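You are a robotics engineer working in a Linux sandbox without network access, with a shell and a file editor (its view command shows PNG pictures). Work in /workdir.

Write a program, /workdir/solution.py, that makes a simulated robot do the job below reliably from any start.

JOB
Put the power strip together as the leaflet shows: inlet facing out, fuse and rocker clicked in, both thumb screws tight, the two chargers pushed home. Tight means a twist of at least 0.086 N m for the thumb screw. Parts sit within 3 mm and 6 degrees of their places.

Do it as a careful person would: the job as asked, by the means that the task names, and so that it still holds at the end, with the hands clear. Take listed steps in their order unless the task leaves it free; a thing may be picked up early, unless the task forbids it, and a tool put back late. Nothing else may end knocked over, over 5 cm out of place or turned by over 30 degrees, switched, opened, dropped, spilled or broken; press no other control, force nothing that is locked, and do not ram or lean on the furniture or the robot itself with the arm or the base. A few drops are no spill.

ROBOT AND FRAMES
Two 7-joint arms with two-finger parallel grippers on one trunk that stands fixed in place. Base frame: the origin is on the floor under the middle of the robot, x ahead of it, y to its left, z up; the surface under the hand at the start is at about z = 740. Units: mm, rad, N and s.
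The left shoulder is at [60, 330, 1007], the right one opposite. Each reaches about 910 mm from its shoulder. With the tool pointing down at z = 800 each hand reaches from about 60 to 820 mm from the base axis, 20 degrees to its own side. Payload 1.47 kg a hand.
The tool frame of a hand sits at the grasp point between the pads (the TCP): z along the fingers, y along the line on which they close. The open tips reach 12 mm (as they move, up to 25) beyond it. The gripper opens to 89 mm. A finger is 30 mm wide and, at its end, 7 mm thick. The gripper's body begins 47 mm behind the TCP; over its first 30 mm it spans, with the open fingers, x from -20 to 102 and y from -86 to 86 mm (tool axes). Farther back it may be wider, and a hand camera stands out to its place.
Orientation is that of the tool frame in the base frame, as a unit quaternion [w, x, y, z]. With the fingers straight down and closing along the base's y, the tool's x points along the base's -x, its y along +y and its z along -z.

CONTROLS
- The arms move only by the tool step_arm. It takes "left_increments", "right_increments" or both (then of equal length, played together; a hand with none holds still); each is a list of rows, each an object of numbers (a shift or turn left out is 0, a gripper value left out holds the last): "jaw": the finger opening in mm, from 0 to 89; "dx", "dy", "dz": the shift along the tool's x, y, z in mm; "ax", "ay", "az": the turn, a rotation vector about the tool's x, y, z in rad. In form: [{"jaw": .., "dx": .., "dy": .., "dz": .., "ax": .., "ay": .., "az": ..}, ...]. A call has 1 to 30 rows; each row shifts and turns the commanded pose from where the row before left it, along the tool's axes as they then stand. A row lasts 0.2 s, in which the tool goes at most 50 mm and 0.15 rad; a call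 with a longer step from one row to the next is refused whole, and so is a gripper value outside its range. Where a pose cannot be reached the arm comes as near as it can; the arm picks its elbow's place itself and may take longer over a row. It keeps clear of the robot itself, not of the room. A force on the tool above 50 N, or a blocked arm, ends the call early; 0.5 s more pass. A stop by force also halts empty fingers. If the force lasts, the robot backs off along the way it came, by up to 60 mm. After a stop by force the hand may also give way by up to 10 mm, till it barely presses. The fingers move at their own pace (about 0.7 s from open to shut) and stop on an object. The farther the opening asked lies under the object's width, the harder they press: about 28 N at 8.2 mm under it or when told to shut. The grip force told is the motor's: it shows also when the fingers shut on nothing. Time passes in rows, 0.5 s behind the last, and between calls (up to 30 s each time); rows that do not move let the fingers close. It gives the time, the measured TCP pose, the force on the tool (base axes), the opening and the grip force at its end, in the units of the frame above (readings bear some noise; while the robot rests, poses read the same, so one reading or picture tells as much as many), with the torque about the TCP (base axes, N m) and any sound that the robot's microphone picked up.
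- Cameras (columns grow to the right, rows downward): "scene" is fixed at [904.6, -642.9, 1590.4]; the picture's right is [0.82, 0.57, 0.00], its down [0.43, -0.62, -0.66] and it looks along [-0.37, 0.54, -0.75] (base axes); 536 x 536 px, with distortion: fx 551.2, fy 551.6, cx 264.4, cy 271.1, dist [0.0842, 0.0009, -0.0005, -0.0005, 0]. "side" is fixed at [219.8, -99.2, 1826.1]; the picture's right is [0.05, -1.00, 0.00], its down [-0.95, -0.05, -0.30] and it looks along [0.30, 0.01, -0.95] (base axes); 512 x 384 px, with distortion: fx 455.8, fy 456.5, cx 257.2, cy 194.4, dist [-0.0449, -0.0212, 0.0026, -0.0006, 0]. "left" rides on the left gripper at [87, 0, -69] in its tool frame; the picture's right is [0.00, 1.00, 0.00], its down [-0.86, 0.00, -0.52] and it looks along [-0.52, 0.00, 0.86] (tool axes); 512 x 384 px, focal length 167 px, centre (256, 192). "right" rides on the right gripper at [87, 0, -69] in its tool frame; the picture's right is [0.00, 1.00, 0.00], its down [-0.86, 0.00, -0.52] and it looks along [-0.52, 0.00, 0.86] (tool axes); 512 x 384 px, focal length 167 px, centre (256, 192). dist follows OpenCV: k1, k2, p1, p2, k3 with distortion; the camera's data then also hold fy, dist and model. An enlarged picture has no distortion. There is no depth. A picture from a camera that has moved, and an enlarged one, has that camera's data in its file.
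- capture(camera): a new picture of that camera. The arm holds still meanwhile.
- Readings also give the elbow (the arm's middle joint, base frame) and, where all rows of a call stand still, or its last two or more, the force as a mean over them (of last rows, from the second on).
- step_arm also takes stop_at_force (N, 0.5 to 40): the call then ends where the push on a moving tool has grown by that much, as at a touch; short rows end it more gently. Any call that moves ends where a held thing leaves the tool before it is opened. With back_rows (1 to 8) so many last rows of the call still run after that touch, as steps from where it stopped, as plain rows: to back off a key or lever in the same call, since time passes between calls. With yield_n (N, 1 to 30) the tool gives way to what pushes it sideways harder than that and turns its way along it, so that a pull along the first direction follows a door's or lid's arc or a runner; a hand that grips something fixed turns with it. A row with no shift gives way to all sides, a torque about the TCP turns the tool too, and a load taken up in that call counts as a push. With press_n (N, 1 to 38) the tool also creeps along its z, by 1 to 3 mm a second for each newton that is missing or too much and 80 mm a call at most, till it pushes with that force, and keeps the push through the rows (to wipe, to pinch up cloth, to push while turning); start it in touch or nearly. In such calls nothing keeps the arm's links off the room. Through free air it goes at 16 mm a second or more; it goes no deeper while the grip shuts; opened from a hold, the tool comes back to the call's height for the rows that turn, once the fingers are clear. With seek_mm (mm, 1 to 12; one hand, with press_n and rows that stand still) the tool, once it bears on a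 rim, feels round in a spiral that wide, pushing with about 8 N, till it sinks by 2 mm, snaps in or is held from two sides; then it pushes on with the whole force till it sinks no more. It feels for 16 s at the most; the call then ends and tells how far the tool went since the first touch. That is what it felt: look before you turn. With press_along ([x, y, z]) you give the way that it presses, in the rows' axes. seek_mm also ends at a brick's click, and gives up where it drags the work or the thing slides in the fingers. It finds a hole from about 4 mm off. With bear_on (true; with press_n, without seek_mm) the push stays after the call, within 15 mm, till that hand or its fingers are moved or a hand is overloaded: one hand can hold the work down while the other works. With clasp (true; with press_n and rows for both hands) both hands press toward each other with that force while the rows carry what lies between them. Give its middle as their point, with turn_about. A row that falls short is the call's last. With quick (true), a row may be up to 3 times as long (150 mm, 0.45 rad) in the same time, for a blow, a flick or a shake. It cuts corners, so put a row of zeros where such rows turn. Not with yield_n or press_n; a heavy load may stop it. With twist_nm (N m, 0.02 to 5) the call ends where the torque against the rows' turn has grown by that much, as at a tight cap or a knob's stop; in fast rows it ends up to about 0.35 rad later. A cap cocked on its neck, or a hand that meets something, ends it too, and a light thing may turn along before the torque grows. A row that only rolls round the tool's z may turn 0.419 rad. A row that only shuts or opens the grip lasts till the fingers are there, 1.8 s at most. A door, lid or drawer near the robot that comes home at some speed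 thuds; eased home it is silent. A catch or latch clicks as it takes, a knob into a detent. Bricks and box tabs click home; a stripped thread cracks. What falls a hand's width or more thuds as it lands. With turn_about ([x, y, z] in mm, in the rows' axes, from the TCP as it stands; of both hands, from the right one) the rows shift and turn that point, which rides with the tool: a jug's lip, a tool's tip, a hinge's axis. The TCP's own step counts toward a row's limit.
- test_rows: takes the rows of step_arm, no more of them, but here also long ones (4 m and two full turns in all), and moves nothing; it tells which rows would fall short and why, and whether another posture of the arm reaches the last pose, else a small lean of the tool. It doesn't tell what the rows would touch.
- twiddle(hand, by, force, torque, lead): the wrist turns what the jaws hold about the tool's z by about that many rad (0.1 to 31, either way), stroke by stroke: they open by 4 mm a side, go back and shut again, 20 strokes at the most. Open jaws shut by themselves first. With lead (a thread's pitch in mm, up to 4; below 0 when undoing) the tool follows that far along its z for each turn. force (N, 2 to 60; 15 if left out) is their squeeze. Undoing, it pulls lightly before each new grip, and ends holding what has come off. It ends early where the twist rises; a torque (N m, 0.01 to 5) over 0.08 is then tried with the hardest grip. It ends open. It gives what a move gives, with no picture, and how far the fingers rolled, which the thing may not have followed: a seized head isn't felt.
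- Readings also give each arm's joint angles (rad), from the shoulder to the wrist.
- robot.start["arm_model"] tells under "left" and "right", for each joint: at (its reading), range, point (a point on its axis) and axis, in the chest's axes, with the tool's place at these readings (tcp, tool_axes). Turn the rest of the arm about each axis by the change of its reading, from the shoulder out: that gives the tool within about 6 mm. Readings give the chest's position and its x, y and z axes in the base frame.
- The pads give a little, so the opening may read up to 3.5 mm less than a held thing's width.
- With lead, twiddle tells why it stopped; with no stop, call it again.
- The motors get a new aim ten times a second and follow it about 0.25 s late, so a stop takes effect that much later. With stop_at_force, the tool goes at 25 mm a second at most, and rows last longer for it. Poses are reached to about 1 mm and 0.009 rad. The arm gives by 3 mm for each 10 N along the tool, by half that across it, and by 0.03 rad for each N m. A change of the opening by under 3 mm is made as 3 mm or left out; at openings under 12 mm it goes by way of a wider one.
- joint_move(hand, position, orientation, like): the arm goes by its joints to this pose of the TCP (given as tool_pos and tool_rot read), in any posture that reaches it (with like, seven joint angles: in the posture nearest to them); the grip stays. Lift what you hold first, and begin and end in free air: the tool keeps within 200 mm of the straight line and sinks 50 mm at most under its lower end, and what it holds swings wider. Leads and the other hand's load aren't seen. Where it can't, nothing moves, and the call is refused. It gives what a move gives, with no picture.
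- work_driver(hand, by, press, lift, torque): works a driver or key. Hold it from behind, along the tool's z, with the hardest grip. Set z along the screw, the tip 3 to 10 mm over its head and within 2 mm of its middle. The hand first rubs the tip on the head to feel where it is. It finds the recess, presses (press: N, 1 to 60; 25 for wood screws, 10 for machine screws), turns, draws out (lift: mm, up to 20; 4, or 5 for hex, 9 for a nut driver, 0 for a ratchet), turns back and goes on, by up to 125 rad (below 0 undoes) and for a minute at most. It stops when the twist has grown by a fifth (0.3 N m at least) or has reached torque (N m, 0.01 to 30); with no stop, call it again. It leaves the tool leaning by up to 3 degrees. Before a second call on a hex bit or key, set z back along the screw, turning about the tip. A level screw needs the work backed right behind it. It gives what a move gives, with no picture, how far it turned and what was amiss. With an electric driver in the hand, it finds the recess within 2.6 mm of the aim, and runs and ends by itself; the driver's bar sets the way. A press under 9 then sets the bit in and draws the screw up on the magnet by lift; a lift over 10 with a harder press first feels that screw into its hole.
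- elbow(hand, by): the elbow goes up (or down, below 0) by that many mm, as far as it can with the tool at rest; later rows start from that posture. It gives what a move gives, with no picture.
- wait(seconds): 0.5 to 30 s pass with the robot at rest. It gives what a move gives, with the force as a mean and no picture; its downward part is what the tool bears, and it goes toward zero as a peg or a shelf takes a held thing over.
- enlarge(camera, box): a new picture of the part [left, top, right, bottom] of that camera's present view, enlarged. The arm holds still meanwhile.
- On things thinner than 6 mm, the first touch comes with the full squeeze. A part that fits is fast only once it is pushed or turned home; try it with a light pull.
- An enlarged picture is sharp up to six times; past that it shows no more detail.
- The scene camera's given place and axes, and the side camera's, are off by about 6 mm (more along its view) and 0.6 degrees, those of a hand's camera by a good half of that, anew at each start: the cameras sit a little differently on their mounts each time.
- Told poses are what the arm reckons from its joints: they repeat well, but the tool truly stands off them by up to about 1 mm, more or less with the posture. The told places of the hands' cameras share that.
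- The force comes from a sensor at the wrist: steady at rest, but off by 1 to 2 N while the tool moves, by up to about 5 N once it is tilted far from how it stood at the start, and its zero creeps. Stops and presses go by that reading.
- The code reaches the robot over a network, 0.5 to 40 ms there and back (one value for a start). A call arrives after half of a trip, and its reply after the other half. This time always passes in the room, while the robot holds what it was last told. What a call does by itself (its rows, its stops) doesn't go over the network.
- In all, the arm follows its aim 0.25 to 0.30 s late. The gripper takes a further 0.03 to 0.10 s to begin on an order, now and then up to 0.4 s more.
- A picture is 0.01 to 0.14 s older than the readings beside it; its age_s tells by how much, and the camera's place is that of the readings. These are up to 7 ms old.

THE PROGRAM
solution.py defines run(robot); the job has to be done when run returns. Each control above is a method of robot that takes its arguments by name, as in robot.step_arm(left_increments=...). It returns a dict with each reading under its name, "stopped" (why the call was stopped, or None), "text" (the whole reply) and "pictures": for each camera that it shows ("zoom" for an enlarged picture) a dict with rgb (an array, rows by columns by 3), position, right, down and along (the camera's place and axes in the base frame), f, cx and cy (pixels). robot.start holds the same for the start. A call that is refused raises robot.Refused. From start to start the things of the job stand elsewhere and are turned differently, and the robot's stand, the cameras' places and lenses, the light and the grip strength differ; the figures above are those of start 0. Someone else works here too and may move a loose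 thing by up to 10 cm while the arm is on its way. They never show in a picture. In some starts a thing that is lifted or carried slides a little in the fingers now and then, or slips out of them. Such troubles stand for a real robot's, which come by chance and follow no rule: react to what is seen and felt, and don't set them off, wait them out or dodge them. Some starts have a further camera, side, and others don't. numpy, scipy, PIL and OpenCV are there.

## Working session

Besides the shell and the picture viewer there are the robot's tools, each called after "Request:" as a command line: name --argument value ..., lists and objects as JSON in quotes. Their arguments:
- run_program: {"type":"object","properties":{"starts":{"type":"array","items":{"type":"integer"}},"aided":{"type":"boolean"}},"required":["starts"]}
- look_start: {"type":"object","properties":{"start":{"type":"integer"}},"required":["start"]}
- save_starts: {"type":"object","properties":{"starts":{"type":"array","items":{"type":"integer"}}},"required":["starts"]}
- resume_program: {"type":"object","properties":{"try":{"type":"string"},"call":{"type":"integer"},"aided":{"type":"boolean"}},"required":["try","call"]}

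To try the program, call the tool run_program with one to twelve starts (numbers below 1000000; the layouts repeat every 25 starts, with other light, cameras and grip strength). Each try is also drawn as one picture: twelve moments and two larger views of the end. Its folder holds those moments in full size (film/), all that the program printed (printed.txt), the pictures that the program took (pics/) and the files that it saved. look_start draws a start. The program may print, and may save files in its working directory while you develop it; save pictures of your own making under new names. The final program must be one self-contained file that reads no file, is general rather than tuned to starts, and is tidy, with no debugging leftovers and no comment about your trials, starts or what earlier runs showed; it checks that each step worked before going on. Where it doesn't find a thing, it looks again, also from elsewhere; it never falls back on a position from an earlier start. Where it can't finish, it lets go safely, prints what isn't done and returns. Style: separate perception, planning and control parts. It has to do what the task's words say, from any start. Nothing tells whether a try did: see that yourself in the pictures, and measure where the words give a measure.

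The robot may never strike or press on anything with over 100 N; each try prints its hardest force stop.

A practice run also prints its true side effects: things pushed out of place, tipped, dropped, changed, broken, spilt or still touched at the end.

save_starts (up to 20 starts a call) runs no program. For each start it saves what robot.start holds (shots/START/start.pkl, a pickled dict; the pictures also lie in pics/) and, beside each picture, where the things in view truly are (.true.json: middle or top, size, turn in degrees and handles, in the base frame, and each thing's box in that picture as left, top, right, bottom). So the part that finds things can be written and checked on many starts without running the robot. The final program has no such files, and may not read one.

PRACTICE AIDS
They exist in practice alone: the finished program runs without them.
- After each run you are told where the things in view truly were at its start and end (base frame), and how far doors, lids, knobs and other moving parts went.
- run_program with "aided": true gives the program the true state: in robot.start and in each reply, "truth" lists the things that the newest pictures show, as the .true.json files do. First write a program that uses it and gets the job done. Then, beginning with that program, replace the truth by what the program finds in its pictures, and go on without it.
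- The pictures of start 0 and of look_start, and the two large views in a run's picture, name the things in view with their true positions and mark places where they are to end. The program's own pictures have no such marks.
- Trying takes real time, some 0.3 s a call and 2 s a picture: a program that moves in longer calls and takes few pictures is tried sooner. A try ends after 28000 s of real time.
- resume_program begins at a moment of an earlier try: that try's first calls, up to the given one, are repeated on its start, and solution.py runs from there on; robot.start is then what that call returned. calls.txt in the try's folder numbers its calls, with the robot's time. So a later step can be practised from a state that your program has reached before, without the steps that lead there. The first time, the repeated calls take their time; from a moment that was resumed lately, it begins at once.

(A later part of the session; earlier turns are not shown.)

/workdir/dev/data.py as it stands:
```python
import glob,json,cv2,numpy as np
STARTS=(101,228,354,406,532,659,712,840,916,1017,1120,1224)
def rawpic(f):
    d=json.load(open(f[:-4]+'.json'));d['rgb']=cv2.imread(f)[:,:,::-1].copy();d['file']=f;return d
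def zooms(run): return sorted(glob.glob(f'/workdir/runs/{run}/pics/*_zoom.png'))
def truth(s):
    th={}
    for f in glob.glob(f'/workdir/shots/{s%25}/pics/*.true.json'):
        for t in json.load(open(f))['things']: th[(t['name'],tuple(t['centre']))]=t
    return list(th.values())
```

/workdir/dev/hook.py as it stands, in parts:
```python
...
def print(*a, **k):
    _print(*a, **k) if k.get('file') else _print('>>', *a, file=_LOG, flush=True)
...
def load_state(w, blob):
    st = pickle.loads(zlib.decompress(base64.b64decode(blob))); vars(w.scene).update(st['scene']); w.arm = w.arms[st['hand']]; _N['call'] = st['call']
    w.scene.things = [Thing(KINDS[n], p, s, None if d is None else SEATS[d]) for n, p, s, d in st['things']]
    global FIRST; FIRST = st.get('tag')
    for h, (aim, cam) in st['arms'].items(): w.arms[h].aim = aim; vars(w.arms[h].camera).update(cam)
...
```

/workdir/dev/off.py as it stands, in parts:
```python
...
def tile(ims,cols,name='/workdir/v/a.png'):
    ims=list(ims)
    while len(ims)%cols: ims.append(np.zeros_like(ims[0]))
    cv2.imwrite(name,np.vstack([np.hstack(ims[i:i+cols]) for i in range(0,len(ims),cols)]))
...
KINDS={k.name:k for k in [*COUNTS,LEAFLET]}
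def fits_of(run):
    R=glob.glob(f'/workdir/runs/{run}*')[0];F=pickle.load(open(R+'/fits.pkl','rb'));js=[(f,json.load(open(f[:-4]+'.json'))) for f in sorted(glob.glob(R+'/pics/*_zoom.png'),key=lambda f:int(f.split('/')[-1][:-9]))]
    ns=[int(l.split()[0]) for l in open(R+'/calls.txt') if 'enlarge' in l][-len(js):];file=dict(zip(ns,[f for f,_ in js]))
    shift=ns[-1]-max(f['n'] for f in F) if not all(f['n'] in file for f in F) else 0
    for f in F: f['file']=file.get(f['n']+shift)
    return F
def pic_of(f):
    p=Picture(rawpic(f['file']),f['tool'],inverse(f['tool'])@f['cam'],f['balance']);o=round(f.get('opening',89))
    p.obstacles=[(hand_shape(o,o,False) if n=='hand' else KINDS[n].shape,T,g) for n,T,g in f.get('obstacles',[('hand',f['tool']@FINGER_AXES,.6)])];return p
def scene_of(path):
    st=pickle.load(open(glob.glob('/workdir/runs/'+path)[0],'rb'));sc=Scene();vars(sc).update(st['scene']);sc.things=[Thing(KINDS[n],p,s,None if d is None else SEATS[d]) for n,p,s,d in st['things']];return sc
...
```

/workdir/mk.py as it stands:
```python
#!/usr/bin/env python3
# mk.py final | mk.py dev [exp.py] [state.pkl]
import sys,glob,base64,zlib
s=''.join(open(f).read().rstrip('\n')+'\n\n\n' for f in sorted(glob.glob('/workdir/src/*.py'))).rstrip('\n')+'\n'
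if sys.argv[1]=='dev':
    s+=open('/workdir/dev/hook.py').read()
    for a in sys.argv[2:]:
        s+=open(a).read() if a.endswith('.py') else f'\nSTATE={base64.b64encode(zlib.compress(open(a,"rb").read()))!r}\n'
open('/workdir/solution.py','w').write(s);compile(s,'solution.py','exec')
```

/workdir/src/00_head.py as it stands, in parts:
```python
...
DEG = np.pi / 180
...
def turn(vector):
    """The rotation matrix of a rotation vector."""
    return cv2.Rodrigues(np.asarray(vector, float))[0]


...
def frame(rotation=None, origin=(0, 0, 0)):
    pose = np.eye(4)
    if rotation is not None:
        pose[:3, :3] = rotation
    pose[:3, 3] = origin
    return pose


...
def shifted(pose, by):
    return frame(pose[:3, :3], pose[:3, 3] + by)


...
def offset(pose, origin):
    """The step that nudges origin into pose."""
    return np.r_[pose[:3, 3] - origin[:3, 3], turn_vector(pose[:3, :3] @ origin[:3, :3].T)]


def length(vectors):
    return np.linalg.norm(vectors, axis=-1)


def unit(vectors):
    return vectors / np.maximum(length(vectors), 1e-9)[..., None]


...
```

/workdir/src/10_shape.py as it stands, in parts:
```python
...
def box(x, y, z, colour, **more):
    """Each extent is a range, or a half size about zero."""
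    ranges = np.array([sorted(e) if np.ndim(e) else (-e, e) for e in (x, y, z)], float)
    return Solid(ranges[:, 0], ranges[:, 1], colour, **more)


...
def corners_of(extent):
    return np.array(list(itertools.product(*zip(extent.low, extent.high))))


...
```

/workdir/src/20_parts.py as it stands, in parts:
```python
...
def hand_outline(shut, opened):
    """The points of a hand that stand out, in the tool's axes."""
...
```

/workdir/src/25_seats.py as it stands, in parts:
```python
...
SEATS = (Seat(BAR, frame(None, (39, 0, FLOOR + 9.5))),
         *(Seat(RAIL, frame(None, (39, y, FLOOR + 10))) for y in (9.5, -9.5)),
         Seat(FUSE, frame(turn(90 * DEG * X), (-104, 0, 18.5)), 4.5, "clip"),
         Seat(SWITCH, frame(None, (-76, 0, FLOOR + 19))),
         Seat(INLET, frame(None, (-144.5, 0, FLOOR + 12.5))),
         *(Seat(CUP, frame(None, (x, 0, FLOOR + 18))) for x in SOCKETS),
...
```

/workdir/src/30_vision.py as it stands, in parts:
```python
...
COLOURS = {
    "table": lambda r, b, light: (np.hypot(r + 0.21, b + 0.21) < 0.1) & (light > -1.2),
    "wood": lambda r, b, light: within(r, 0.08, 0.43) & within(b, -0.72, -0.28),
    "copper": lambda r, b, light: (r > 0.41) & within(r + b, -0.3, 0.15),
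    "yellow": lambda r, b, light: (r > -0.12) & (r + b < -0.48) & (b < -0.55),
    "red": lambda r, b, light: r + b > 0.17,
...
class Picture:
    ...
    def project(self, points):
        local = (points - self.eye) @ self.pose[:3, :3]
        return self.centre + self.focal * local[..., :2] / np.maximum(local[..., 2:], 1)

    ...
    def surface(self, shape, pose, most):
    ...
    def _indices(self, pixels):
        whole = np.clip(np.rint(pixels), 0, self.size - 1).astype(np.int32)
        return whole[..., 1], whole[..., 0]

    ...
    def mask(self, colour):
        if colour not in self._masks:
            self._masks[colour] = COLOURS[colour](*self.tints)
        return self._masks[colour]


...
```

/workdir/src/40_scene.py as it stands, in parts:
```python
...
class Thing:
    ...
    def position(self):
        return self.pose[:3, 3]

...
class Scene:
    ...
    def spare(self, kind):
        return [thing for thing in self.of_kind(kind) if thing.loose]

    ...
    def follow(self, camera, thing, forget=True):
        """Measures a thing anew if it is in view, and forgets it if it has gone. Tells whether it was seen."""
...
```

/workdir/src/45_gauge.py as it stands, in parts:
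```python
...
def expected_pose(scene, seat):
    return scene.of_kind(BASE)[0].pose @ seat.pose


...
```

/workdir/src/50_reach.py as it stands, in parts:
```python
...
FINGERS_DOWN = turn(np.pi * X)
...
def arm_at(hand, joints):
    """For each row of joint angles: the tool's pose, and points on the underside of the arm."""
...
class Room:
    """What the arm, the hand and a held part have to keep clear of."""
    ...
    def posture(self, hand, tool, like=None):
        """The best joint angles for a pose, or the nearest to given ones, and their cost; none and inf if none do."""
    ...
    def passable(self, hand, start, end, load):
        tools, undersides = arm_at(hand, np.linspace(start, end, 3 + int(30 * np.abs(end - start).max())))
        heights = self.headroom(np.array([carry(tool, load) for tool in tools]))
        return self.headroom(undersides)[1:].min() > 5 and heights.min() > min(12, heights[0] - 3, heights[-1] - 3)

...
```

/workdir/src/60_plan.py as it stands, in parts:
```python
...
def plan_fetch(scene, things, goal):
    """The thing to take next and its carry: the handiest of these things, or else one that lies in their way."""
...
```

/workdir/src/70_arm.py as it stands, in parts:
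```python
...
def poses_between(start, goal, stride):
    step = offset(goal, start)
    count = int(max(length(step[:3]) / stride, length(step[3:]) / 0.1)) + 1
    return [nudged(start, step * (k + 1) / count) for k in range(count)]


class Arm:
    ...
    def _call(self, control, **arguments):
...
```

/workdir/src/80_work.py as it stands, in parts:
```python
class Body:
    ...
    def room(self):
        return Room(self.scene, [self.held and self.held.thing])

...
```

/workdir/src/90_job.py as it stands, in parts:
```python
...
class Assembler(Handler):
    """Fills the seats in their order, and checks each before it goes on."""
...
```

```bash
cd /workdir && sed -n 356,396p runs/016_start1307/log.txt | grep -v "fit#" | sed 's/F \[.*\] w/w/' | cut -c1-120; cat > /tmp/t1.py <<'E'
exec(open('/workdir/dev/off.py').read())
for run,k in (('1307','8'),('1307','7'),('1307','11'),('1307','12'),('1307','15'),('1303','9c'),('1303','13'),('1303','14'),('1303','15'),('1316','15')):
    sc=scene_of(f'016*{run}/state_{k}.pkl');seat=SEATS[int(k.strip('bc'))];goal=shifted(expected_pose(sc,seat),seat.standoff*Z)
    th,tr=plan_fetch(sc,sc.spare(seat.kind),goal);print(run,k,th.position.round(),tr.hand,tr.source.joints,tr.target.joints)
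E
OMP_NUM_THREADS=1 python3 /tmp/t1.py
```

```text
 plan socket cup [ 800.77 -341.82  755.81] 1.1s ('right', 'w', 42.0, 'lean', 31, 60, 'cost', 4.2, True, array([-8.66,  0
 plan socket cup [ 765.65 -197.94  758.01] 0.1s ('right', 'w', 44.0, 'lean', 15, 15, 'cost', 1.77, True, array([-0.  ,  
 plan socket cup [ 608.57 -161.18  758.14] 0.1s ('left', 'w', 44.0, 'lean', 15, 15, 'cost', 1.41, True, array([-0.  ,  0
  #306 t341.2 join l n0 j  [594.4 -92.3 831. ] w 88.3 0.0 dq 0.04
  #309 t343.3 step l n3 j58.0  [594.5 -92.  831.2] w 57.6 0.0 
  #310 t344.1 step l n1 j  [594.5 -92.  831.1] w 57.6 0.1 
  #311 t346.6 step l n10 j {'stop_at_force': 5} [594.7 -91.9 781.6] w 57.6 0.1 
  #312 t348.2 step l n4 j0.0  [594.7 -91.7 781.5] w 44.1 27.9 
  #313 t349.8 step l n5 j  [594.7 -91.4 812.5] w 44.1 28.2 
  #315 t351.0 join l n0 j  [595.4 -90.6 852.8] w 44.1 27.9 dq 0.03
  REFUSED joint_move it found no way there; nothing moved
  #316 t352.7 step l n5 j  [595.2 -90.6 892.5] w 44.1 27.9 
  REFUSED joint_move it found no way there; nothing moved
  #317 t354.3 step l n5 j  [595.3 -90.7 933. ] w 44.1 28.3 
  REFUSED joint_move it found no way there; nothing moved
  #318 t355.9 step l n5 j  [595.  -90.3 972.6] w 44.1 27.8 
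  REFUSED joint_move it found no way there; nothing moved
  #319 t357.6 step l n5 j  [ 595.2  -90.5 1012.3] w 44.1 27.6 
>> socket cup: no free way was found for the arm
  FORGET socket cup [602. -90. 989.] assemble
  #320 t359.1 step l n4 j  [ 595.3  -90.1 1042.1] w 44.1 27.7 
  #321 t360.7 join l n0 j  [533.6 -80.6 830.7] w 44.1 27.9 dq 0.01
  #322 t366.0 step l n30 j {'stop_at_force': 3.5} [534.4 -80.9 781.1] w 44.1 27.9  stopped in row 24 (left hand): force
  #323 t367.2 step l n2 j56.1  [534.  -80.2 781.2] w 55.7 0.0 
  #324 t368.8 step l n5 j  [533.3 -80.4 826. ] w 55.7 0.0 
  #325 t370.1 step l n3 j89.0  [533.7 -80.5 826.4] w 88.3 0.1 
== state 6b call 325 cpu 121
STEP 6 socket cup
  #326 t372.0 join l n0 j  [525.1 309.9 981.4] w 88.3 0.0 dq 0.09
  #327 t374.0 join l n0 j  [ 289.6  470.2 1020.1] w 88.3 0.1 dq 0.02
  #328 t376.5 join r n0 j  [461.5 -81.5 986.8] w 88.7 0.1 dq 0.01
  ident#334 socket cup e0.96 c1.00 seen1.00 s0.96 [541. -81. 759.] [-0.  0.  1.]
  ident#336 thumb screw e0.31 c0.52 seen0.84 s0.20 [679.  71. 767.] [ 1.    0.   -0.02]
  ident#337 thumb screw e0.45 c1.00 seen0.15 s0.45 [703. 147. 765.] [-0.  0. -1.]
  ident#338 thumb screw e0.13 c0.83 seen1.00 s0.11 [ 477. -102.  750.] [ 1.    0.   -0.05]
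1307 8 [ 766. -198.  758.] right [0.08 1.12 0.05 0.88 0.24 1.12 1.6 ] [0.35 0.88 0.01 1.28 0.3  0.91 1.75]
1307 7 [ 608. -161.  758.] right [0.16 0.56 0.07 1.88 0.35 0.68 1.55] [ 0.42  0.95 -0.01  1.15  0.31  0.95  1.82]
1307 11 [ 548. -251.  748.] right [-0.31  0.41  0.39  2.18  0.21  0.57 -1.68] [ 0.69  1.04 -0.09  0.93 -0.1   0.96  0.7 ]
1307 12 [550. 463. 749.] left [-0.39  0.55  0.03  1.87  0.24  0.9   0.73] [-0.22  1.01  0.18  1.35  1.18  1.37 -2.33]
1307 15 [573. 218. 758.] left [ 0.2   0.56  0.04  1.89 -0.03  0.69 -0.33] [ 0.52  0.74  0.22  1.58 -0.2   0.83 -2.85]Traceback (most recent call last):
  File "/tmp/t1.py", line 4, in <module>
    th,tr=plan_fetch(sc,sc.spare(seat.kind),goal);print(run,k,th.position.round(),tr.hand,tr.source.joints,tr.target.joints)
          ~~~~~~~~~~^^^^^^^^^^^^^^^^^^^^^^^^^^^^^
  File "/workdir/src/60_plan.py", line 211, in plan_fetch
    neighbours = sorted((other for other in scene.things if other.loose and other not in things),
                        key=lambda other: min(other.distance_to(thing.position) for thing in things))
  File "/workdir/src/60_plan.py", line 212, in <lambda>
    key=lambda other: min(other.distance_to(thing.position) for thing in things))
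                      ~~~^^^^^^^^^^^^^^^^^^^^^^^^^^^^^^^^^^^^^^^^^^^^^^^^^^^^^^^
ValueError: min() iterable argument is empty
```

```bash
cd /workdir && cat > exp/jm.py <<'E'
def main(robot):
    w=Assembler(robot);load_state(w,STATE);w.arm=arm=w.arms['left'];rng=np.random.default_rng(1);room=Room(w.scene);out=[]
    load=np.vstack([hand_outline(44,44),corners_of(box(30,30,(0,50),''))])
    def attempt(j):
        T=arm_at('left',j[None])[0][0];a=arm.joints.copy();t=time.time()
        try:
            r=arm._call(robot.joint_move,hand='left',position=T[:3,3].tolist(),like=j.tolist(),orientation=np.roll(Rotation.from_matrix(T[:3,:3]).as_quat(),1).tolist());ok=True
        except Refusal as e: ok=False
        out.append((a,j,ok,arm.joints.copy(),time.time()-t));pickle.dump(out,open('jm.pkl','wb'))
    while len(out)<130:
        ax=rng.uniform(0,6.28);T=frame(turn(rng.choice([0,15,15,30,45,60,75])*DEG*np.array([np.cos(ax),np.sin(ax),0]))@turn(rng.uniform(0,6.28)*Z)@FINGERS_DOWN,rng.uniform((300,-150,870),(720,450,930)))
        j,c=room.posture('left',T)
        if c<1 and room.passable('left',arm.joints,j,load): attempt(j)
E
./mk.py dev exp/jm.py runs/016_start1307/state_6.pkl
```

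```text
(no output)
```

Request:
resume_program --try "016_start1307" --call 315

```text
start 1307: the program ran to its end; ended at 699 s after 130 calls; force stops 0; side effects: ps cup2 is still touched; picture: runs/017_start1307/film.png
truly, at the start (base frame, mm): copper earth bar middle [722.0, 455.0, 757.0], turned 117.0 degrees; brass contact rail middle [861.0, 234.0, 750.0], turned 94.0 degrees; brass contact rail middle [763.0, 255.0, 758.0], turned -89.0 degrees; mains inlet middle [619.0, 119.0, 752.0], turned 63.0 degrees; switch block middle [527.0, 144.0, 759.0], turned -53.0 degrees; socket cup middle [766.0, -198.0, 758.0], turned -92.0 degrees; socket cup middle [601.0, -91.0, 758.0], turned -177.0 degrees; socket cup middle [608.0, -161.0, 758.0], turned 88.0 degrees; socket cup middle [800.0, -346.0, 758.0], turned 2.0 degrees; strip cover middle [838.0, -48.0, 756.0], turned -88.0 degrees; cartridge fuse middle [548.0, 88.0, 743.0], turned -68.0 degrees; red rocker middle [548.0, -251.0, 748.0], turned 179.0 degrees; thumb screw middle [699.0, 329.0, 757.0], turned -104.0 degrees; thumb screw middle [549.0, 463.0, 749.0], turned -108.0 degrees; green charger middle [533.0, 350.0, 758.0], turned -112.0 degrees; yellow charger middle [573.0, 218.0, 758.0], turned -34.0 degrees
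truly, at the end (base frame, mm): copper earth bar middle [685.0, -20.0, 762.0], turned 90.0 degrees; brass contact rail middle [676.0, -20.0, 763.0], turned 90.0 degrees; brass contact rail middle [695.0, -20.0, 763.0], turned -90.0 degrees; mains inlet middle [686.0, 164.0, 765.0], turned -90.0 degrees; switch block middle [685.0, 95.0, 772.0], turned 90.0 degrees; socket cup middle [766.0, -198.0, 758.0], turned -92.0 degrees; socket cup middle [562.0, 8.0, 853.0], turned -126.0 degrees; socket cup middle [608.0, -161.0, 758.0], turned 88.0 degrees; socket cup middle [800.0, -346.0, 758.0], turned 2.0 degrees; strip cover middle [838.0, -48.0, 756.0], turned -88.0 degrees; cartridge fuse middle [686.0, 123.0, 766.0], turned -90.0 degrees; red rocker middle [548.0, -251.0, 748.0], turned 179.0 degrees; thumb screw middle [699.0, 329.0, 757.0], turned -104.0 degrees; thumb screw middle [549.0, 463.0, 749.0], turned -108.0 degrees; green charger middle [533.0, 350.0, 758.0], turned -112.0 degrees; yellow charger middle [573.0, 218.0, 758.0], turned -34.0 degrees
```

```bash
cd /workdir && cat > /tmp/t1.py <<'E'
exec(open('/workdir/dev/off.py').read())
D=pickle.load(open('/workdir/runs/017_start1307/jm.pkl','rb'));print(sum(d[2] for d in D),len(D))
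R=[]
for a,j,ok,b,t in D:
    T=arm_at('left',np.linspace(a,j,31))[0];P=T[:,:3,3];u=unit(P[-1]-P[0])
    dev=length(P-np.linspace(P[0],P[-1],31)).max();sink=P[[0,-1],2].min()-P[:,2].min()
    R.append((ok,round(dev),round(sink),round(length(offset(T[-1],T[0])[3:])/DEG),a,j,np.abs(b-j).max().round(2) if ok else '',round(t,1)))
for r in R:
    if not r[0] or r[6]>.25: print(*r)
ok=[r for r in R if r[0]];print(max(r[1] for r in ok),max(r[2] for r in ok),np.max([abs(r[4]-r[5]) for r in ok],0),np.min([r[5] for r in ok],0),np.max([r[5] for r in ok],0))
E
OMP_NUM_THREADS=1 python3 /tmp/t1.py
```

```text
106 130
False 228 0 113 [ 0.93  0.68 -0.15  1.39 -0.8   1.06 -1.85] [-1.38 -0.37  0.8   2.73 -1.94 -0.76  0.27]  0.6
False 7 4 163 [ 1.04  1.14 -0.09  0.59 -0.66  1.68 -2.62] [ 1.07  1.01 -0.2   1.09 -0.97  1.73  0.38]  0.3
False 15 3 102 [-0.14  0.36  0.37  2.13  0.73  1.41 -2.1 ] [ 0.09 -0.28  0.18  2.52  0.15  1.15  2.83]  0.5
False 40 14 52 [-0.14  0.36  0.37  2.13  0.73  1.41 -2.1 ] [-0.04  0.36 -0.43  1.91  0.2   1.69  2.85]  0.5
False 22 16 153 [-0.14  0.36  0.37  2.13  0.73  1.41 -2.1 ] [ 0.15  0.62 -0.08  1.41  0.08  1.38  1.68]  0.4
False 54 33 110 [-0.14  0.36  0.37  2.13  0.73  1.41 -2.1 ] [ 0.88  0.41 -0.59  1.76  0.26  1.05  2.85]  0.4
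False 30 0 125 [-0.14  0.36  0.37  2.13  0.73  1.41 -2.1 ] [0.5  1.1  0.07 0.71 0.25 2.34 2.42]  0.4
False 202 0 147 [ 0.02  0.99  0.67  1.   -0.29  1.31 -2.85] [ 0.33  0.69  0.06  1.84  1.29 -0.78 -0.6 ]  0.3
False 72 0 137 [0.56 1.08 0.1  0.58 0.13 1.34 0.81] [ 0.64 -0.3   0.07  2.6  -0.32  0.74 -1.18]  0.5
False 284 14 130 [-0.25  0.7   0.03  1.26  0.1   1.42 -0.6 ] [ 0.37  0.62  0.05  1.94 -1.69 -0.98 -0.02]  0.4
False 113 36 168 [-0.07  0.31 -0.12  1.8   0.04  1.03  1.45] [ 0.77  0.71 -0.11  2.1   0.48 -0.97 -1.57]  0.3
False 4 0 174 [-0.23  0.3   0.25  2.03  0.56  1.68 -0.9 ] [ 0.55  0.33 -0.05  1.92  0.38  1.6   2.62]  0.3
False 35 0 84 [-1.02  0.11  1.21  2.2   0.18  0.98 -2.83] [-0.28  0.76  0.06  1.41  0.65  1.78  1.7 ]  0.4
False 111 12 122 [ 0.31  0.72 -0.    2.27 -0.83 -1.2  -0.12] [ 0.96 -0.21 -0.36  2.39 -0.09  0.96 -2.5 ]  0.2
False 67 12 177 [ 0.31  0.72 -0.    2.27 -0.83 -1.2  -0.12] [ 0.19  0.09  0.42  2.2  -0.76  0.63 -2.85]  0.3
False 156 30 83 [ 0.31  0.72 -0.    2.27 -0.83 -1.2  -0.12] [ 0.52 -0.13 -0.24  2.35  0.1   1.15 -0.8 ]  0.3
False 123 0 153 [ 0.31  0.72 -0.    2.27 -0.83 -1.2  -0.12] [-0.84 -0.33  0.8   2.56 -2.12 -0.85 -1.57]  0.3
False 154 60 67 [-0.75  0.42 -0.24  2.81 -1.7  -1.4   0.22] [ 0.25 -0.3  -0.15  2.59  0.05  0.6  -0.8 ]  0.2
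False 179 42 80 [-0.75  0.42 -0.24  2.81 -1.7  -1.4   0.22] [ 1.61  0.2  -1.52  2.5   0.9   0.16  0.17]  0.3
False 81 20 178 [ 0.47  0.27 -0.48  2.26 -0.31 -0.15 -1.47] [0.56 0.41 0.21 1.86 0.58 0.85 1.5 ]  0.3
False 104 0 88 [-1.3  -0.07  1.52  2.21  0.08  0.93  2.05] [ 0.64  0.75  0.05  1.22 -0.04  1.17 -2.18]  0.5
False 95 0 136 [ 0.34  0.45 -0.27  1.74 -0.78  1.07 -0.6 ] [ 1.46  0.73 -0.16  1.42 -0.8   1.6  -2.18]  0.1
False 38 6 52 [ 1.04  0.67 -0.14  1.5  -0.81  1.08 -2.07] [ 1.74  0.48 -1.48  2.28 -0.42  0.85  2.85]  0.7
False 240 50 58 [ 1.04  0.67 -0.14  1.5  -0.81  1.08 -2.07] [-0.36  0.14  1.33  2.62  1.84 -0.96  0.7 ]  0.4
214 91 [2.26 1.46 1.79 1.96 2.51 2.41 5.1 ] [-1.32 -0.78 -1.44  0.58 -1.7  -1.39 -2.85] [1.8  1.15 1.53 2.82 1.38 2.11 2.7 ]
```

```bash
cd /workdir && cat > exp/jm.py <<'E'
def main(robot):
    w=Assembler(robot);load_state(w,STATE);w.arm=arm=w.arms['left'];arm.aim=arm.pose;rng=np.random.default_rng(2);room=Room(w.scene);out=[]
    load=np.vstack([hand_outline(44,44),corners_of(box(30,30,(0,50),''))])
    def jm(j):
        T=arm_at('left',j[None])[0][0]
        try:
            r=arm._call(robot.joint_move,hand='left',position=T[:3,3].tolist(),like=j.tolist(),orientation=np.roll(Rotation.from_matrix(T[:3,:3]).as_quat(),1).tolist());arm.aim=T;return True
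        except Refusal as e: return False
    def attempt(j):
        a=arm.joints.copy();how='direct'
        if not jm(j):
            if len([o for o in out if o[2]!='direct'])%2:
                how='split'+''.join(str(int(jm(q))) for q in np.linspace(a,j,5)[1:])
            else:
                tools=arm_at('left',np.linspace(a,j,3+int(np.abs(j-a).sum()/.08)))[0];poses=[];last=arm.aim
                for T in tools[2:]: poses+=poses_between(last,T,40);last=T
                try: arm.follow(poses);how='rows'
                except Trouble as e: how='rows '+str(e)
        out.append((a,j,how,arm.joints.copy()));pickle.dump(out,open('jm.pkl','wb'))
    while len(out)<200:
        ax=rng.uniform(0,6.28);T=frame(turn(rng.choice([0,15,15,30,45,60,75])*DEG*np.array([np.cos(ax),np.sin(ax),0]))@turn(rng.uniform(0,6.28)*Z)@FINGERS_DOWN,rng.uniform((300,-150,890),(720,450,950)))
        j,c=room.posture('left',T)
        if c<1 and j[5]>.15 and room.passable('left',arm.joints,j,load): attempt(j)
E
./mk.py dev exp/jm.py runs/016_start1307/state_6.pkl
```

```text
(no output)
```

Request:
resume_program --try "016_start1307" --call 315

```text
start 1307: the program ran to its end; ended at 1190 s after 262 calls; force stops 0; side effects: ps cup2 is still touched; picture: runs/018_start1307/film.png
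truly, at the start (base frame, mm): copper earth bar middle [722.0, 455.0, 757.0], turned 117.0 degrees; brass contact rail middle [861.0, 234.0, 750.0], turned 94.0 degrees; brass contact rail middle [763.0, 255.0, 758.0], turned -89.0 degrees; mains inlet middle [619.0, 119.0, 752.0], turned 63.0 degrees; switch block middle [527.0, 144.0, 759.0], turned -53.0 degrees; socket cup middle [766.0, -198.0, 758.0], turned -92.0 degrees; socket cup middle [601.0, -91.0, 758.0], turned -177.0 degrees; socket cup middle [608.0, -161.0, 758.0], turned 88.0 degrees; socket cup middle [800.0, -346.0, 758.0], turned 2.0 degrees; strip cover middle [838.0, -48.0, 756.0], turned -88.0 degrees; cartridge fuse middle [548.0, 88.0, 743.0], turned -68.0 degrees; red rocker middle [548.0, -251.0, 748.0], turned 179.0 degrees; thumb screw middle [699.0, 329.0, 757.0], turned -104.0 degrees; thumb screw middle [549.0, 463.0, 749.0], turned -108.0 degrees; green charger middle [533.0, 350.0, 758.0], turned -112.0 degrees; yellow charger middle [573.0, 218.0, 758.0], turned -34.0 degrees
truly, at the end (base frame, mm): copper earth bar middle [685.0, -20.0, 762.0], turned 90.0 degrees; brass contact rail middle [676.0, -20.0, 763.0], turned 90.0 degrees; brass contact rail middle [695.0, -20.0, 763.0], turned -90.0 degrees; mains inlet middle [686.0, 164.0, 765.0], turned -90.0 degrees; switch block middle [685.0, 95.0, 772.0], turned 90.0 degrees; socket cup middle [766.0, -198.0, 758.0], turned -92.0 degrees; socket cup middle [573.0, 235.0, 888.0], turned -103.0 degrees; socket cup middle [608.0, -161.0, 758.0], turned 88.0 degrees; socket cup middle [800.0, -346.0, 758.0], turned 2.0 degrees; strip cover middle [838.0, -48.0, 756.0], turned -88.0 degrees; cartridge fuse middle [686.0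, 123.0, 766.0], turned -90.0 degrees; red rocker middle [548.0, -251.0, 748.0], turned 179.0 degrees; thumb screw middle [699.0, 329.0, 757.0], turned -104.0 degrees; thumb screw middle [549.0, 463.0, 749.0], turned -108.0 degrees; green charger middle [533.0, 350.0, 758.0], turned -112.0 degrees; yellow charger middle [573.0, 218.0, 758.0], turned -34.0 degrees
```

```bash
cd /workdir && cat > /tmp/t1.py <<'E'
exec(open('/workdir/dev/off.py').read())
D=pickle.load(open('/workdir/runs/018_start1307/jm.pkl','rb'));print(len(D))
for a,j,how,b in D:
    if how!='direct': print(how,a,j,'dq',np.abs(b-j).max().round(2))
print(np.sort([abs(d[0]-d[1])[6] for d in D if d[2]=='direct'])[-25:])
E
OMP_NUM_THREADS=1 python3 /tmp/t1.py; grep -i "reach\|stopped" runs/018*/log.txt | cut -c90-330 | head -5
```

```text
200
rows [ 1.51  0.12 -0.57  2.32 -1.48  0.35 -0.7 ] [ 0.05  0.38 -0.12  1.78  0.2   0.75  2.68] dq 0.81
split1111 [ 0.72  0.57 -0.93  1.75  0.71  0.89  2.37] [ 1.13  1.05 -0.24  0.87 -0.53  1.99 -0.58] dq 0.01
rows [-1.61  0.12  1.03  2.21  0.69  1.22 -2.24] [ 0.8   0.37 -0.31  2.02 -0.91  1.33  0.25] dq 1.01
split1111 [0.54 0.75 0.01 1.08 0.25 1.2  0.17] [ 1.22  0.8  -0.13  1.48 -0.9   1.78 -2.77] dq 0.02
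rows [ 1.2   0.8  -0.1   1.48 -0.91  1.79 -2.77] [-0.35  0.64  0.2   1.49  0.84  1.54 -1.38] dq 0.53
split1111 [0.14 0.86 0.2  1.17 0.97 1.25 1.83] [-0.23  0.31  0.16  1.71 -0.05  1.12 -2.05] dq 0.03
rows [-1.02 -0.32  1.03  2.33  0.02  1.03  2.84] [-0.56  0.77  0.28  1.43  1.07  1.5  -2.73] dq 0.91
split1111 [-1.1   1.16  1.19  1.51  0.31  1.13 -2.36] [-0.35  0.29  0.41  2.09  1.19  0.4   2.02] dq 0.01
rows [-0.2  -0.35  0.77  2.66 -0.06  0.27  2.76] [ 0.72  0.97 -0.03  0.69 -0.11  1.7  -0.23] dq 0.65
split1111 [ 0.45  0.63  0.25  1.35  0.46  1.68 -2.41] [ 0.95  1.17 -0.23  0.58 -0.49  2.22  2.23] dq 0.03
rows [ 0.96  1.16 -0.25  0.61 -0.47  2.2   2.23] [-0.22  0.4   0.09  1.68 -0.19  1.28 -2.68] dq 0.47
split1111 [ 1.56  0.08 -1.33  2.36 -1.06  1.23  0.64] [-0.54  0.82  0.19  1.18  0.88  1.49 -1.88] dq 0.01
rows [-0.26 -0.12  0.59  2.29  0.03  1.22  2.75] [-0.51  0.85  0.17  1.34  0.92  1.79 -0.35] dq 0.56
split1111 [-0.48 -0.07  0.92  2.59 -0.96  1.58 -1.08] [ 1.4   0.93 -0.15  1.15 -0.86  1.97  1.68] dq 0.01
rows [ 1.4   0.92 -0.15  1.15 -0.86  1.96  1.68] [ 0.74  0.79 -0.07  1.12 -0.5   1.23 -2.58] dq 0.49
split1111 [ 0.46  0.83  0.42  1.1  -0.86  1.34 -2.44] [0.13 0.16 0.65 2.09 0.55 0.86 0.6 ] dq 0.04
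[3.53 3.55 3.61 3.61 3.64 3.67 3.75 3.8  3.87 3.89 3.98 4.   4.07 4.14 4.19 4.22 4.29 4.32 4.33 4.37 4.58 4.59 4.61 4.92 5.44]
```

```bash
cd /workdir
cat > /tmp/t2.py <<'E'
exec(open('/workdir/dev/off.py').read())
import collections
S=collections.defaultdict(list)
for run in ('016*1300','016*1303','016*1307','016*1316','015*1300','015*1303','015*1307','015*1316'):
    try: F=fits_of(run)
    except Exception as e: print(run,e);continue
    for f in F:
        if f['edges']>.75 and f['file'] and f['kind'] in KINDS and f['who']!='locate':
            p=pic_of(f);P,c=p.surface(KINDS[f['kind']].shape,f['pose'],150);i=p._indices(p.project(P));t=np.array([a[i] for a in p.tints]).T
            for n in set(c): S[n,f['kind']].append(t[c==n])
for k in sorted(S):
    t=np.vstack(S[k]);r,b,l=t.T;q=lambda v:np.percentile(v,(3,15,50,85,97))
    sh=[COLOURS[k[0]](*a.T).mean() for a in S[k]]
    print(k[0],k[1],len(S[k]),'ok',np.percentile(sh,(0,10,50)),*(('r+b',q(r+b),'r-b',q(r-b),'l',q(l)) if k[0] in('black','steel','white','grey') else ()))
E
OMP_NUM_THREADS=1 python3 /tmp/t2.py; cat shots/0/pics/000_scene.true.json | head -c 700
```

```text
black inlet 34 ok [0.52 0.56 0.74] r+b [-0.35 -0.23 -0.08 -0.02  0.03] r-b [-0.    0.02  0.04  0.09  0.28] l [-2.23 -1.56 -1.03 -0.41  0.54]
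black thumb screw 72 ok [0.46 0.55 1.  ] r+b [-0.27 -0.13 -0.08 -0.03  0.01] r-b [-0.    0.03  0.05  0.12  0.38] l [-2.18 -1.45 -1.07 -0.54 -0.26]
blue switch block 31 ok [0.72 0.75 0.94]
copper earth bar 42 ok [0.46 0.57 0.94]
green green charger 27 ok [0.2  0.48 0.94]
grey socket cup 73 ok [0.68 0.79 0.98] r+b [-0.19 -0.16 -0.1  -0.08 -0.05] r-b [-0.09 -0.07 -0.05 -0.04  0.01] l [-1.09 -0.77 -0.25  0.16  0.32]
red rocker 33 ok [0.85 0.95 1.  ]
steel fuse 17 ok [0.62 0.65 0.75] r+b [-0.38 -0.29 -0.08 -0.03 -0.01] r-b [-0.02  0.01  0.04  0.12  0.25] l [-0.88 -0.58 -0.11  0.19  0.49]
steel green charger 17 ok [0.8  0.85 0.93] r+b [-0.32 -0.26 -0.1  -0.05 -0.03] r-b [0.   0.02 0.05 0.09 0.12] l [-0.35 -0.22 -0.03  0.4   0.6 ]
steel thumb screw 29 ok [0.   0.47 0.92] r+b [-0.23 -0.1  -0.05 -0.02 -0.01] r-b [0.01 0.04 0.08 0.3  0.51] l [-0.91 -0.55 -0.2  -0.02  0.54]
steel yellow charger 13 ok [0.52 0.82 1.  ] r+b [-0.26 -0.16 -0.09 -0.04 -0.02] r-b [0.01 0.02 0.06 0.11 0.37] l [-0.48 -0.37 -0.11  0.06  0.51]
white base 8 ok [0.8  0.8  0.86] r+b [-0.14 -0.12 -0.11 -0.1  -0.09] r-b [0.07 0.1  0.12 0.16 0.19] l [-0.67 -0.37  0.1   0.45  0.57]
white cover 70 ok [0.07 0.67 0.96] r+b [-0.15 -0.13 -0.11 -0.1  -0.07] r-b [0.02 0.09 0.11 0.13 0.15] l [-0.5  -0.02  0.46  0.57  0.65]
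white fuse 17 ok [0.53 0.94 1.  ] r+b [-0.19 -0.16 -0.14 -0.11 -0.1 ] r-b [0.12 0.13 0.16 0.19 0.21] l [-0.48 -0.18  0.13  0.42  0.52]
white switch block 31 ok [0.   0.44 0.67] r+b [-0.12 -0.11 -0.09 -0.05 -0.03] r-b [-0.01  0.04  0.1   0.12  0.12] l [-0.61 -0.44 -0.04  0.56  0.67]
wood base 8 ok [0.84 0.86 0.92]
wood cradle 8 ok [0.96 0.97 0.98]
wood rack 8 ok [0.94 0.95 0.95]
yellow base 8 ok [0.33 0.68 1.  ]
yellow rail 49 ok [0.59 0.87 0.99]
yellow yellow charger 29 ok [0.44 0.83 0.89]
{"time_s": 0.0, "things": [{"name": "copper earth bar", "centre": [568.0, 260.0, 757.0], "size": [186.0, 6.0, 19.0], "yaw": -77.0, "tilt": 0, "foot_top_z": [748.0, 767.0], "box": [354, 177, 378, 230]}, {"name": "brass contact rail", "centre": [642.0, 316.0, 758.0], "size": [186.0, 7.0, 20.0], "yaw": 81.0, "tilt": 0, "foot_top_z": [748.0, 768.0], "box": [382, 179, 431, 224]}, {"name": "brass contact rail", "centre": [711.0, 143.0, 750.0], "size": [186.0, 7.0, 20.0], "yaw": 90.0, "tilt": 0, "foot_top_z": [740.0, 760.0], "box": [380, 236, 423, 294]}, {"name": "mains inlet", "centre": [462.0, -21.0, 752.0], "size": [24.0, 26.0, 25.0], "yaw": -15.0, "tilt": 0, "foot_top_z": [740.0, 765.0], "box":
```

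```bash
cd /workdir && cat > /tmp/t2.py <<'E'
exec(open('/workdir/dev/off.py').read())
A=[]
for run in ('016*1300','016*1303','016*1307','016*1316'):
    A+=[f for f in fits_of(run) if f['edges']>.6 and f['file'] and f['kind'] in KINDS and f['who']!='locate']
ims=[]
for k,n in (('cover',2),('green charger',2),('thumb screw',2),('inlet',1),('yellow charger',1)):
  for f in sorted([f for f in A if f['kind']==k],key=lambda f:f['colour'])[:n]:
    K=KINDS[k];p=pic_of(f);P,c=p.surface(K.shape,f['pose'],300);i=p._indices(p.project(P[c==K.colour]));r,b,l=[a[i] for a in p.tints];bad=~p.mask(K.colour)[i];q=lambda v:np.percentile(v[bad],(15,50,85))
    print(k,f['file'][14:],round(f['colour'],2),'r',q(r),'b',q(b),'r-b',q(r-b),'l',q(l),np.median(p.rgb[i][bad],0))
    im=p.rgb[:,:,::-1].copy()
    for y,x in zip(i[0][bad],i[1][bad]): cv2.circle(im,(int(x),int(y)),2,(255,0,255),-1)
    ims.append(cv2.resize(im,None,fx=.7,fy=.7,interpolation=cv2.INTER_AREA))
tile(ims,4)
E
OMP_NUM_THREADS=1 python3 /tmp/t2.py
```

```text
cover 016_start1307/pics/524_zoom.png 0.05 r [-0.06 -0.05 -0.05] b [-0.06 -0.05 -0.04] r-b [-0.01 -0.01  0.01] l [0.49 0.51 0.51] [255. 255. 253.]
cover 016_start1307/pics/592_zoom.png 0.2 r [-0.06 -0.05 -0.05] b [-0.06 -0.05 -0.04] r-b [-0.01 -0.01  0.01] l [0.51 0.51 0.51] [255. 255. 253.]
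green charger 016_start1316/pics/756_zoom.png 0.24 r [-0.35 -0.3  -0.2 ] b [-0.35 -0.26 -0.2 ] r-b [-0.05 -0.02  0.01] l [-0.54  0.22  0.3 ] [119.5 166.  128. ]
green charger 016_start1303/pics/1001_zoom.png 0.35 r [-0.33 -0.26 -0.11] b [-0.44 -0.37 -0.23] r-b [0.08 0.12 0.16] l [-0.67 -0.59 -0.16] [43. 55. 37.]Traceback (most recent call last):
  File "/tmp/t2.py", line 9, in <module>
    print(k,f['file'][14:],round(f['colour'],2),'r',q(r),'b',q(b),'r-b',q(r-b),'l',q(l),np.median(p.rgb[i][bad],0))
                                                    ~^^^
  File "/tmp/t2.py", line 8, in <lambda>
    K=KINDS[k];p=pic_of(f);P,c=p.surface(K.shape,f['pose'],300);i=p._indices(p.project(P[c==K.colour]));r,b,l=[a[i] for a in p.tints];bad=~p.mask(K.colour)[i];q=lambda v:np.percentile(v[bad],(15,50,85))
                                                                                                                                                                          ~~~~~~~~~~~~~^^^^^^^^^^^^^^^^^^^
    return _quantile_unchecked(
        a, q, axis, out, overwrite_input, method, keepdims, weights)
    return _ureduce(a,
                    func=_quantile_ureduce_func,
    ...<5 lines>...
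                    overwrite_input=overwrite_input,
                    method=method)
    r = func(a, **kwargs)
    result = _quantile(arr,
                       quantiles=q,
    ...<2 lines>...
                       out=out,
                       weights=wgt)
    slices_having_nans = np.isnan(arr[-1, ...])
                                  ~~~^^^^^^^^^
IndexError: index -1 is out of bounds for axis 0 with size 0
```

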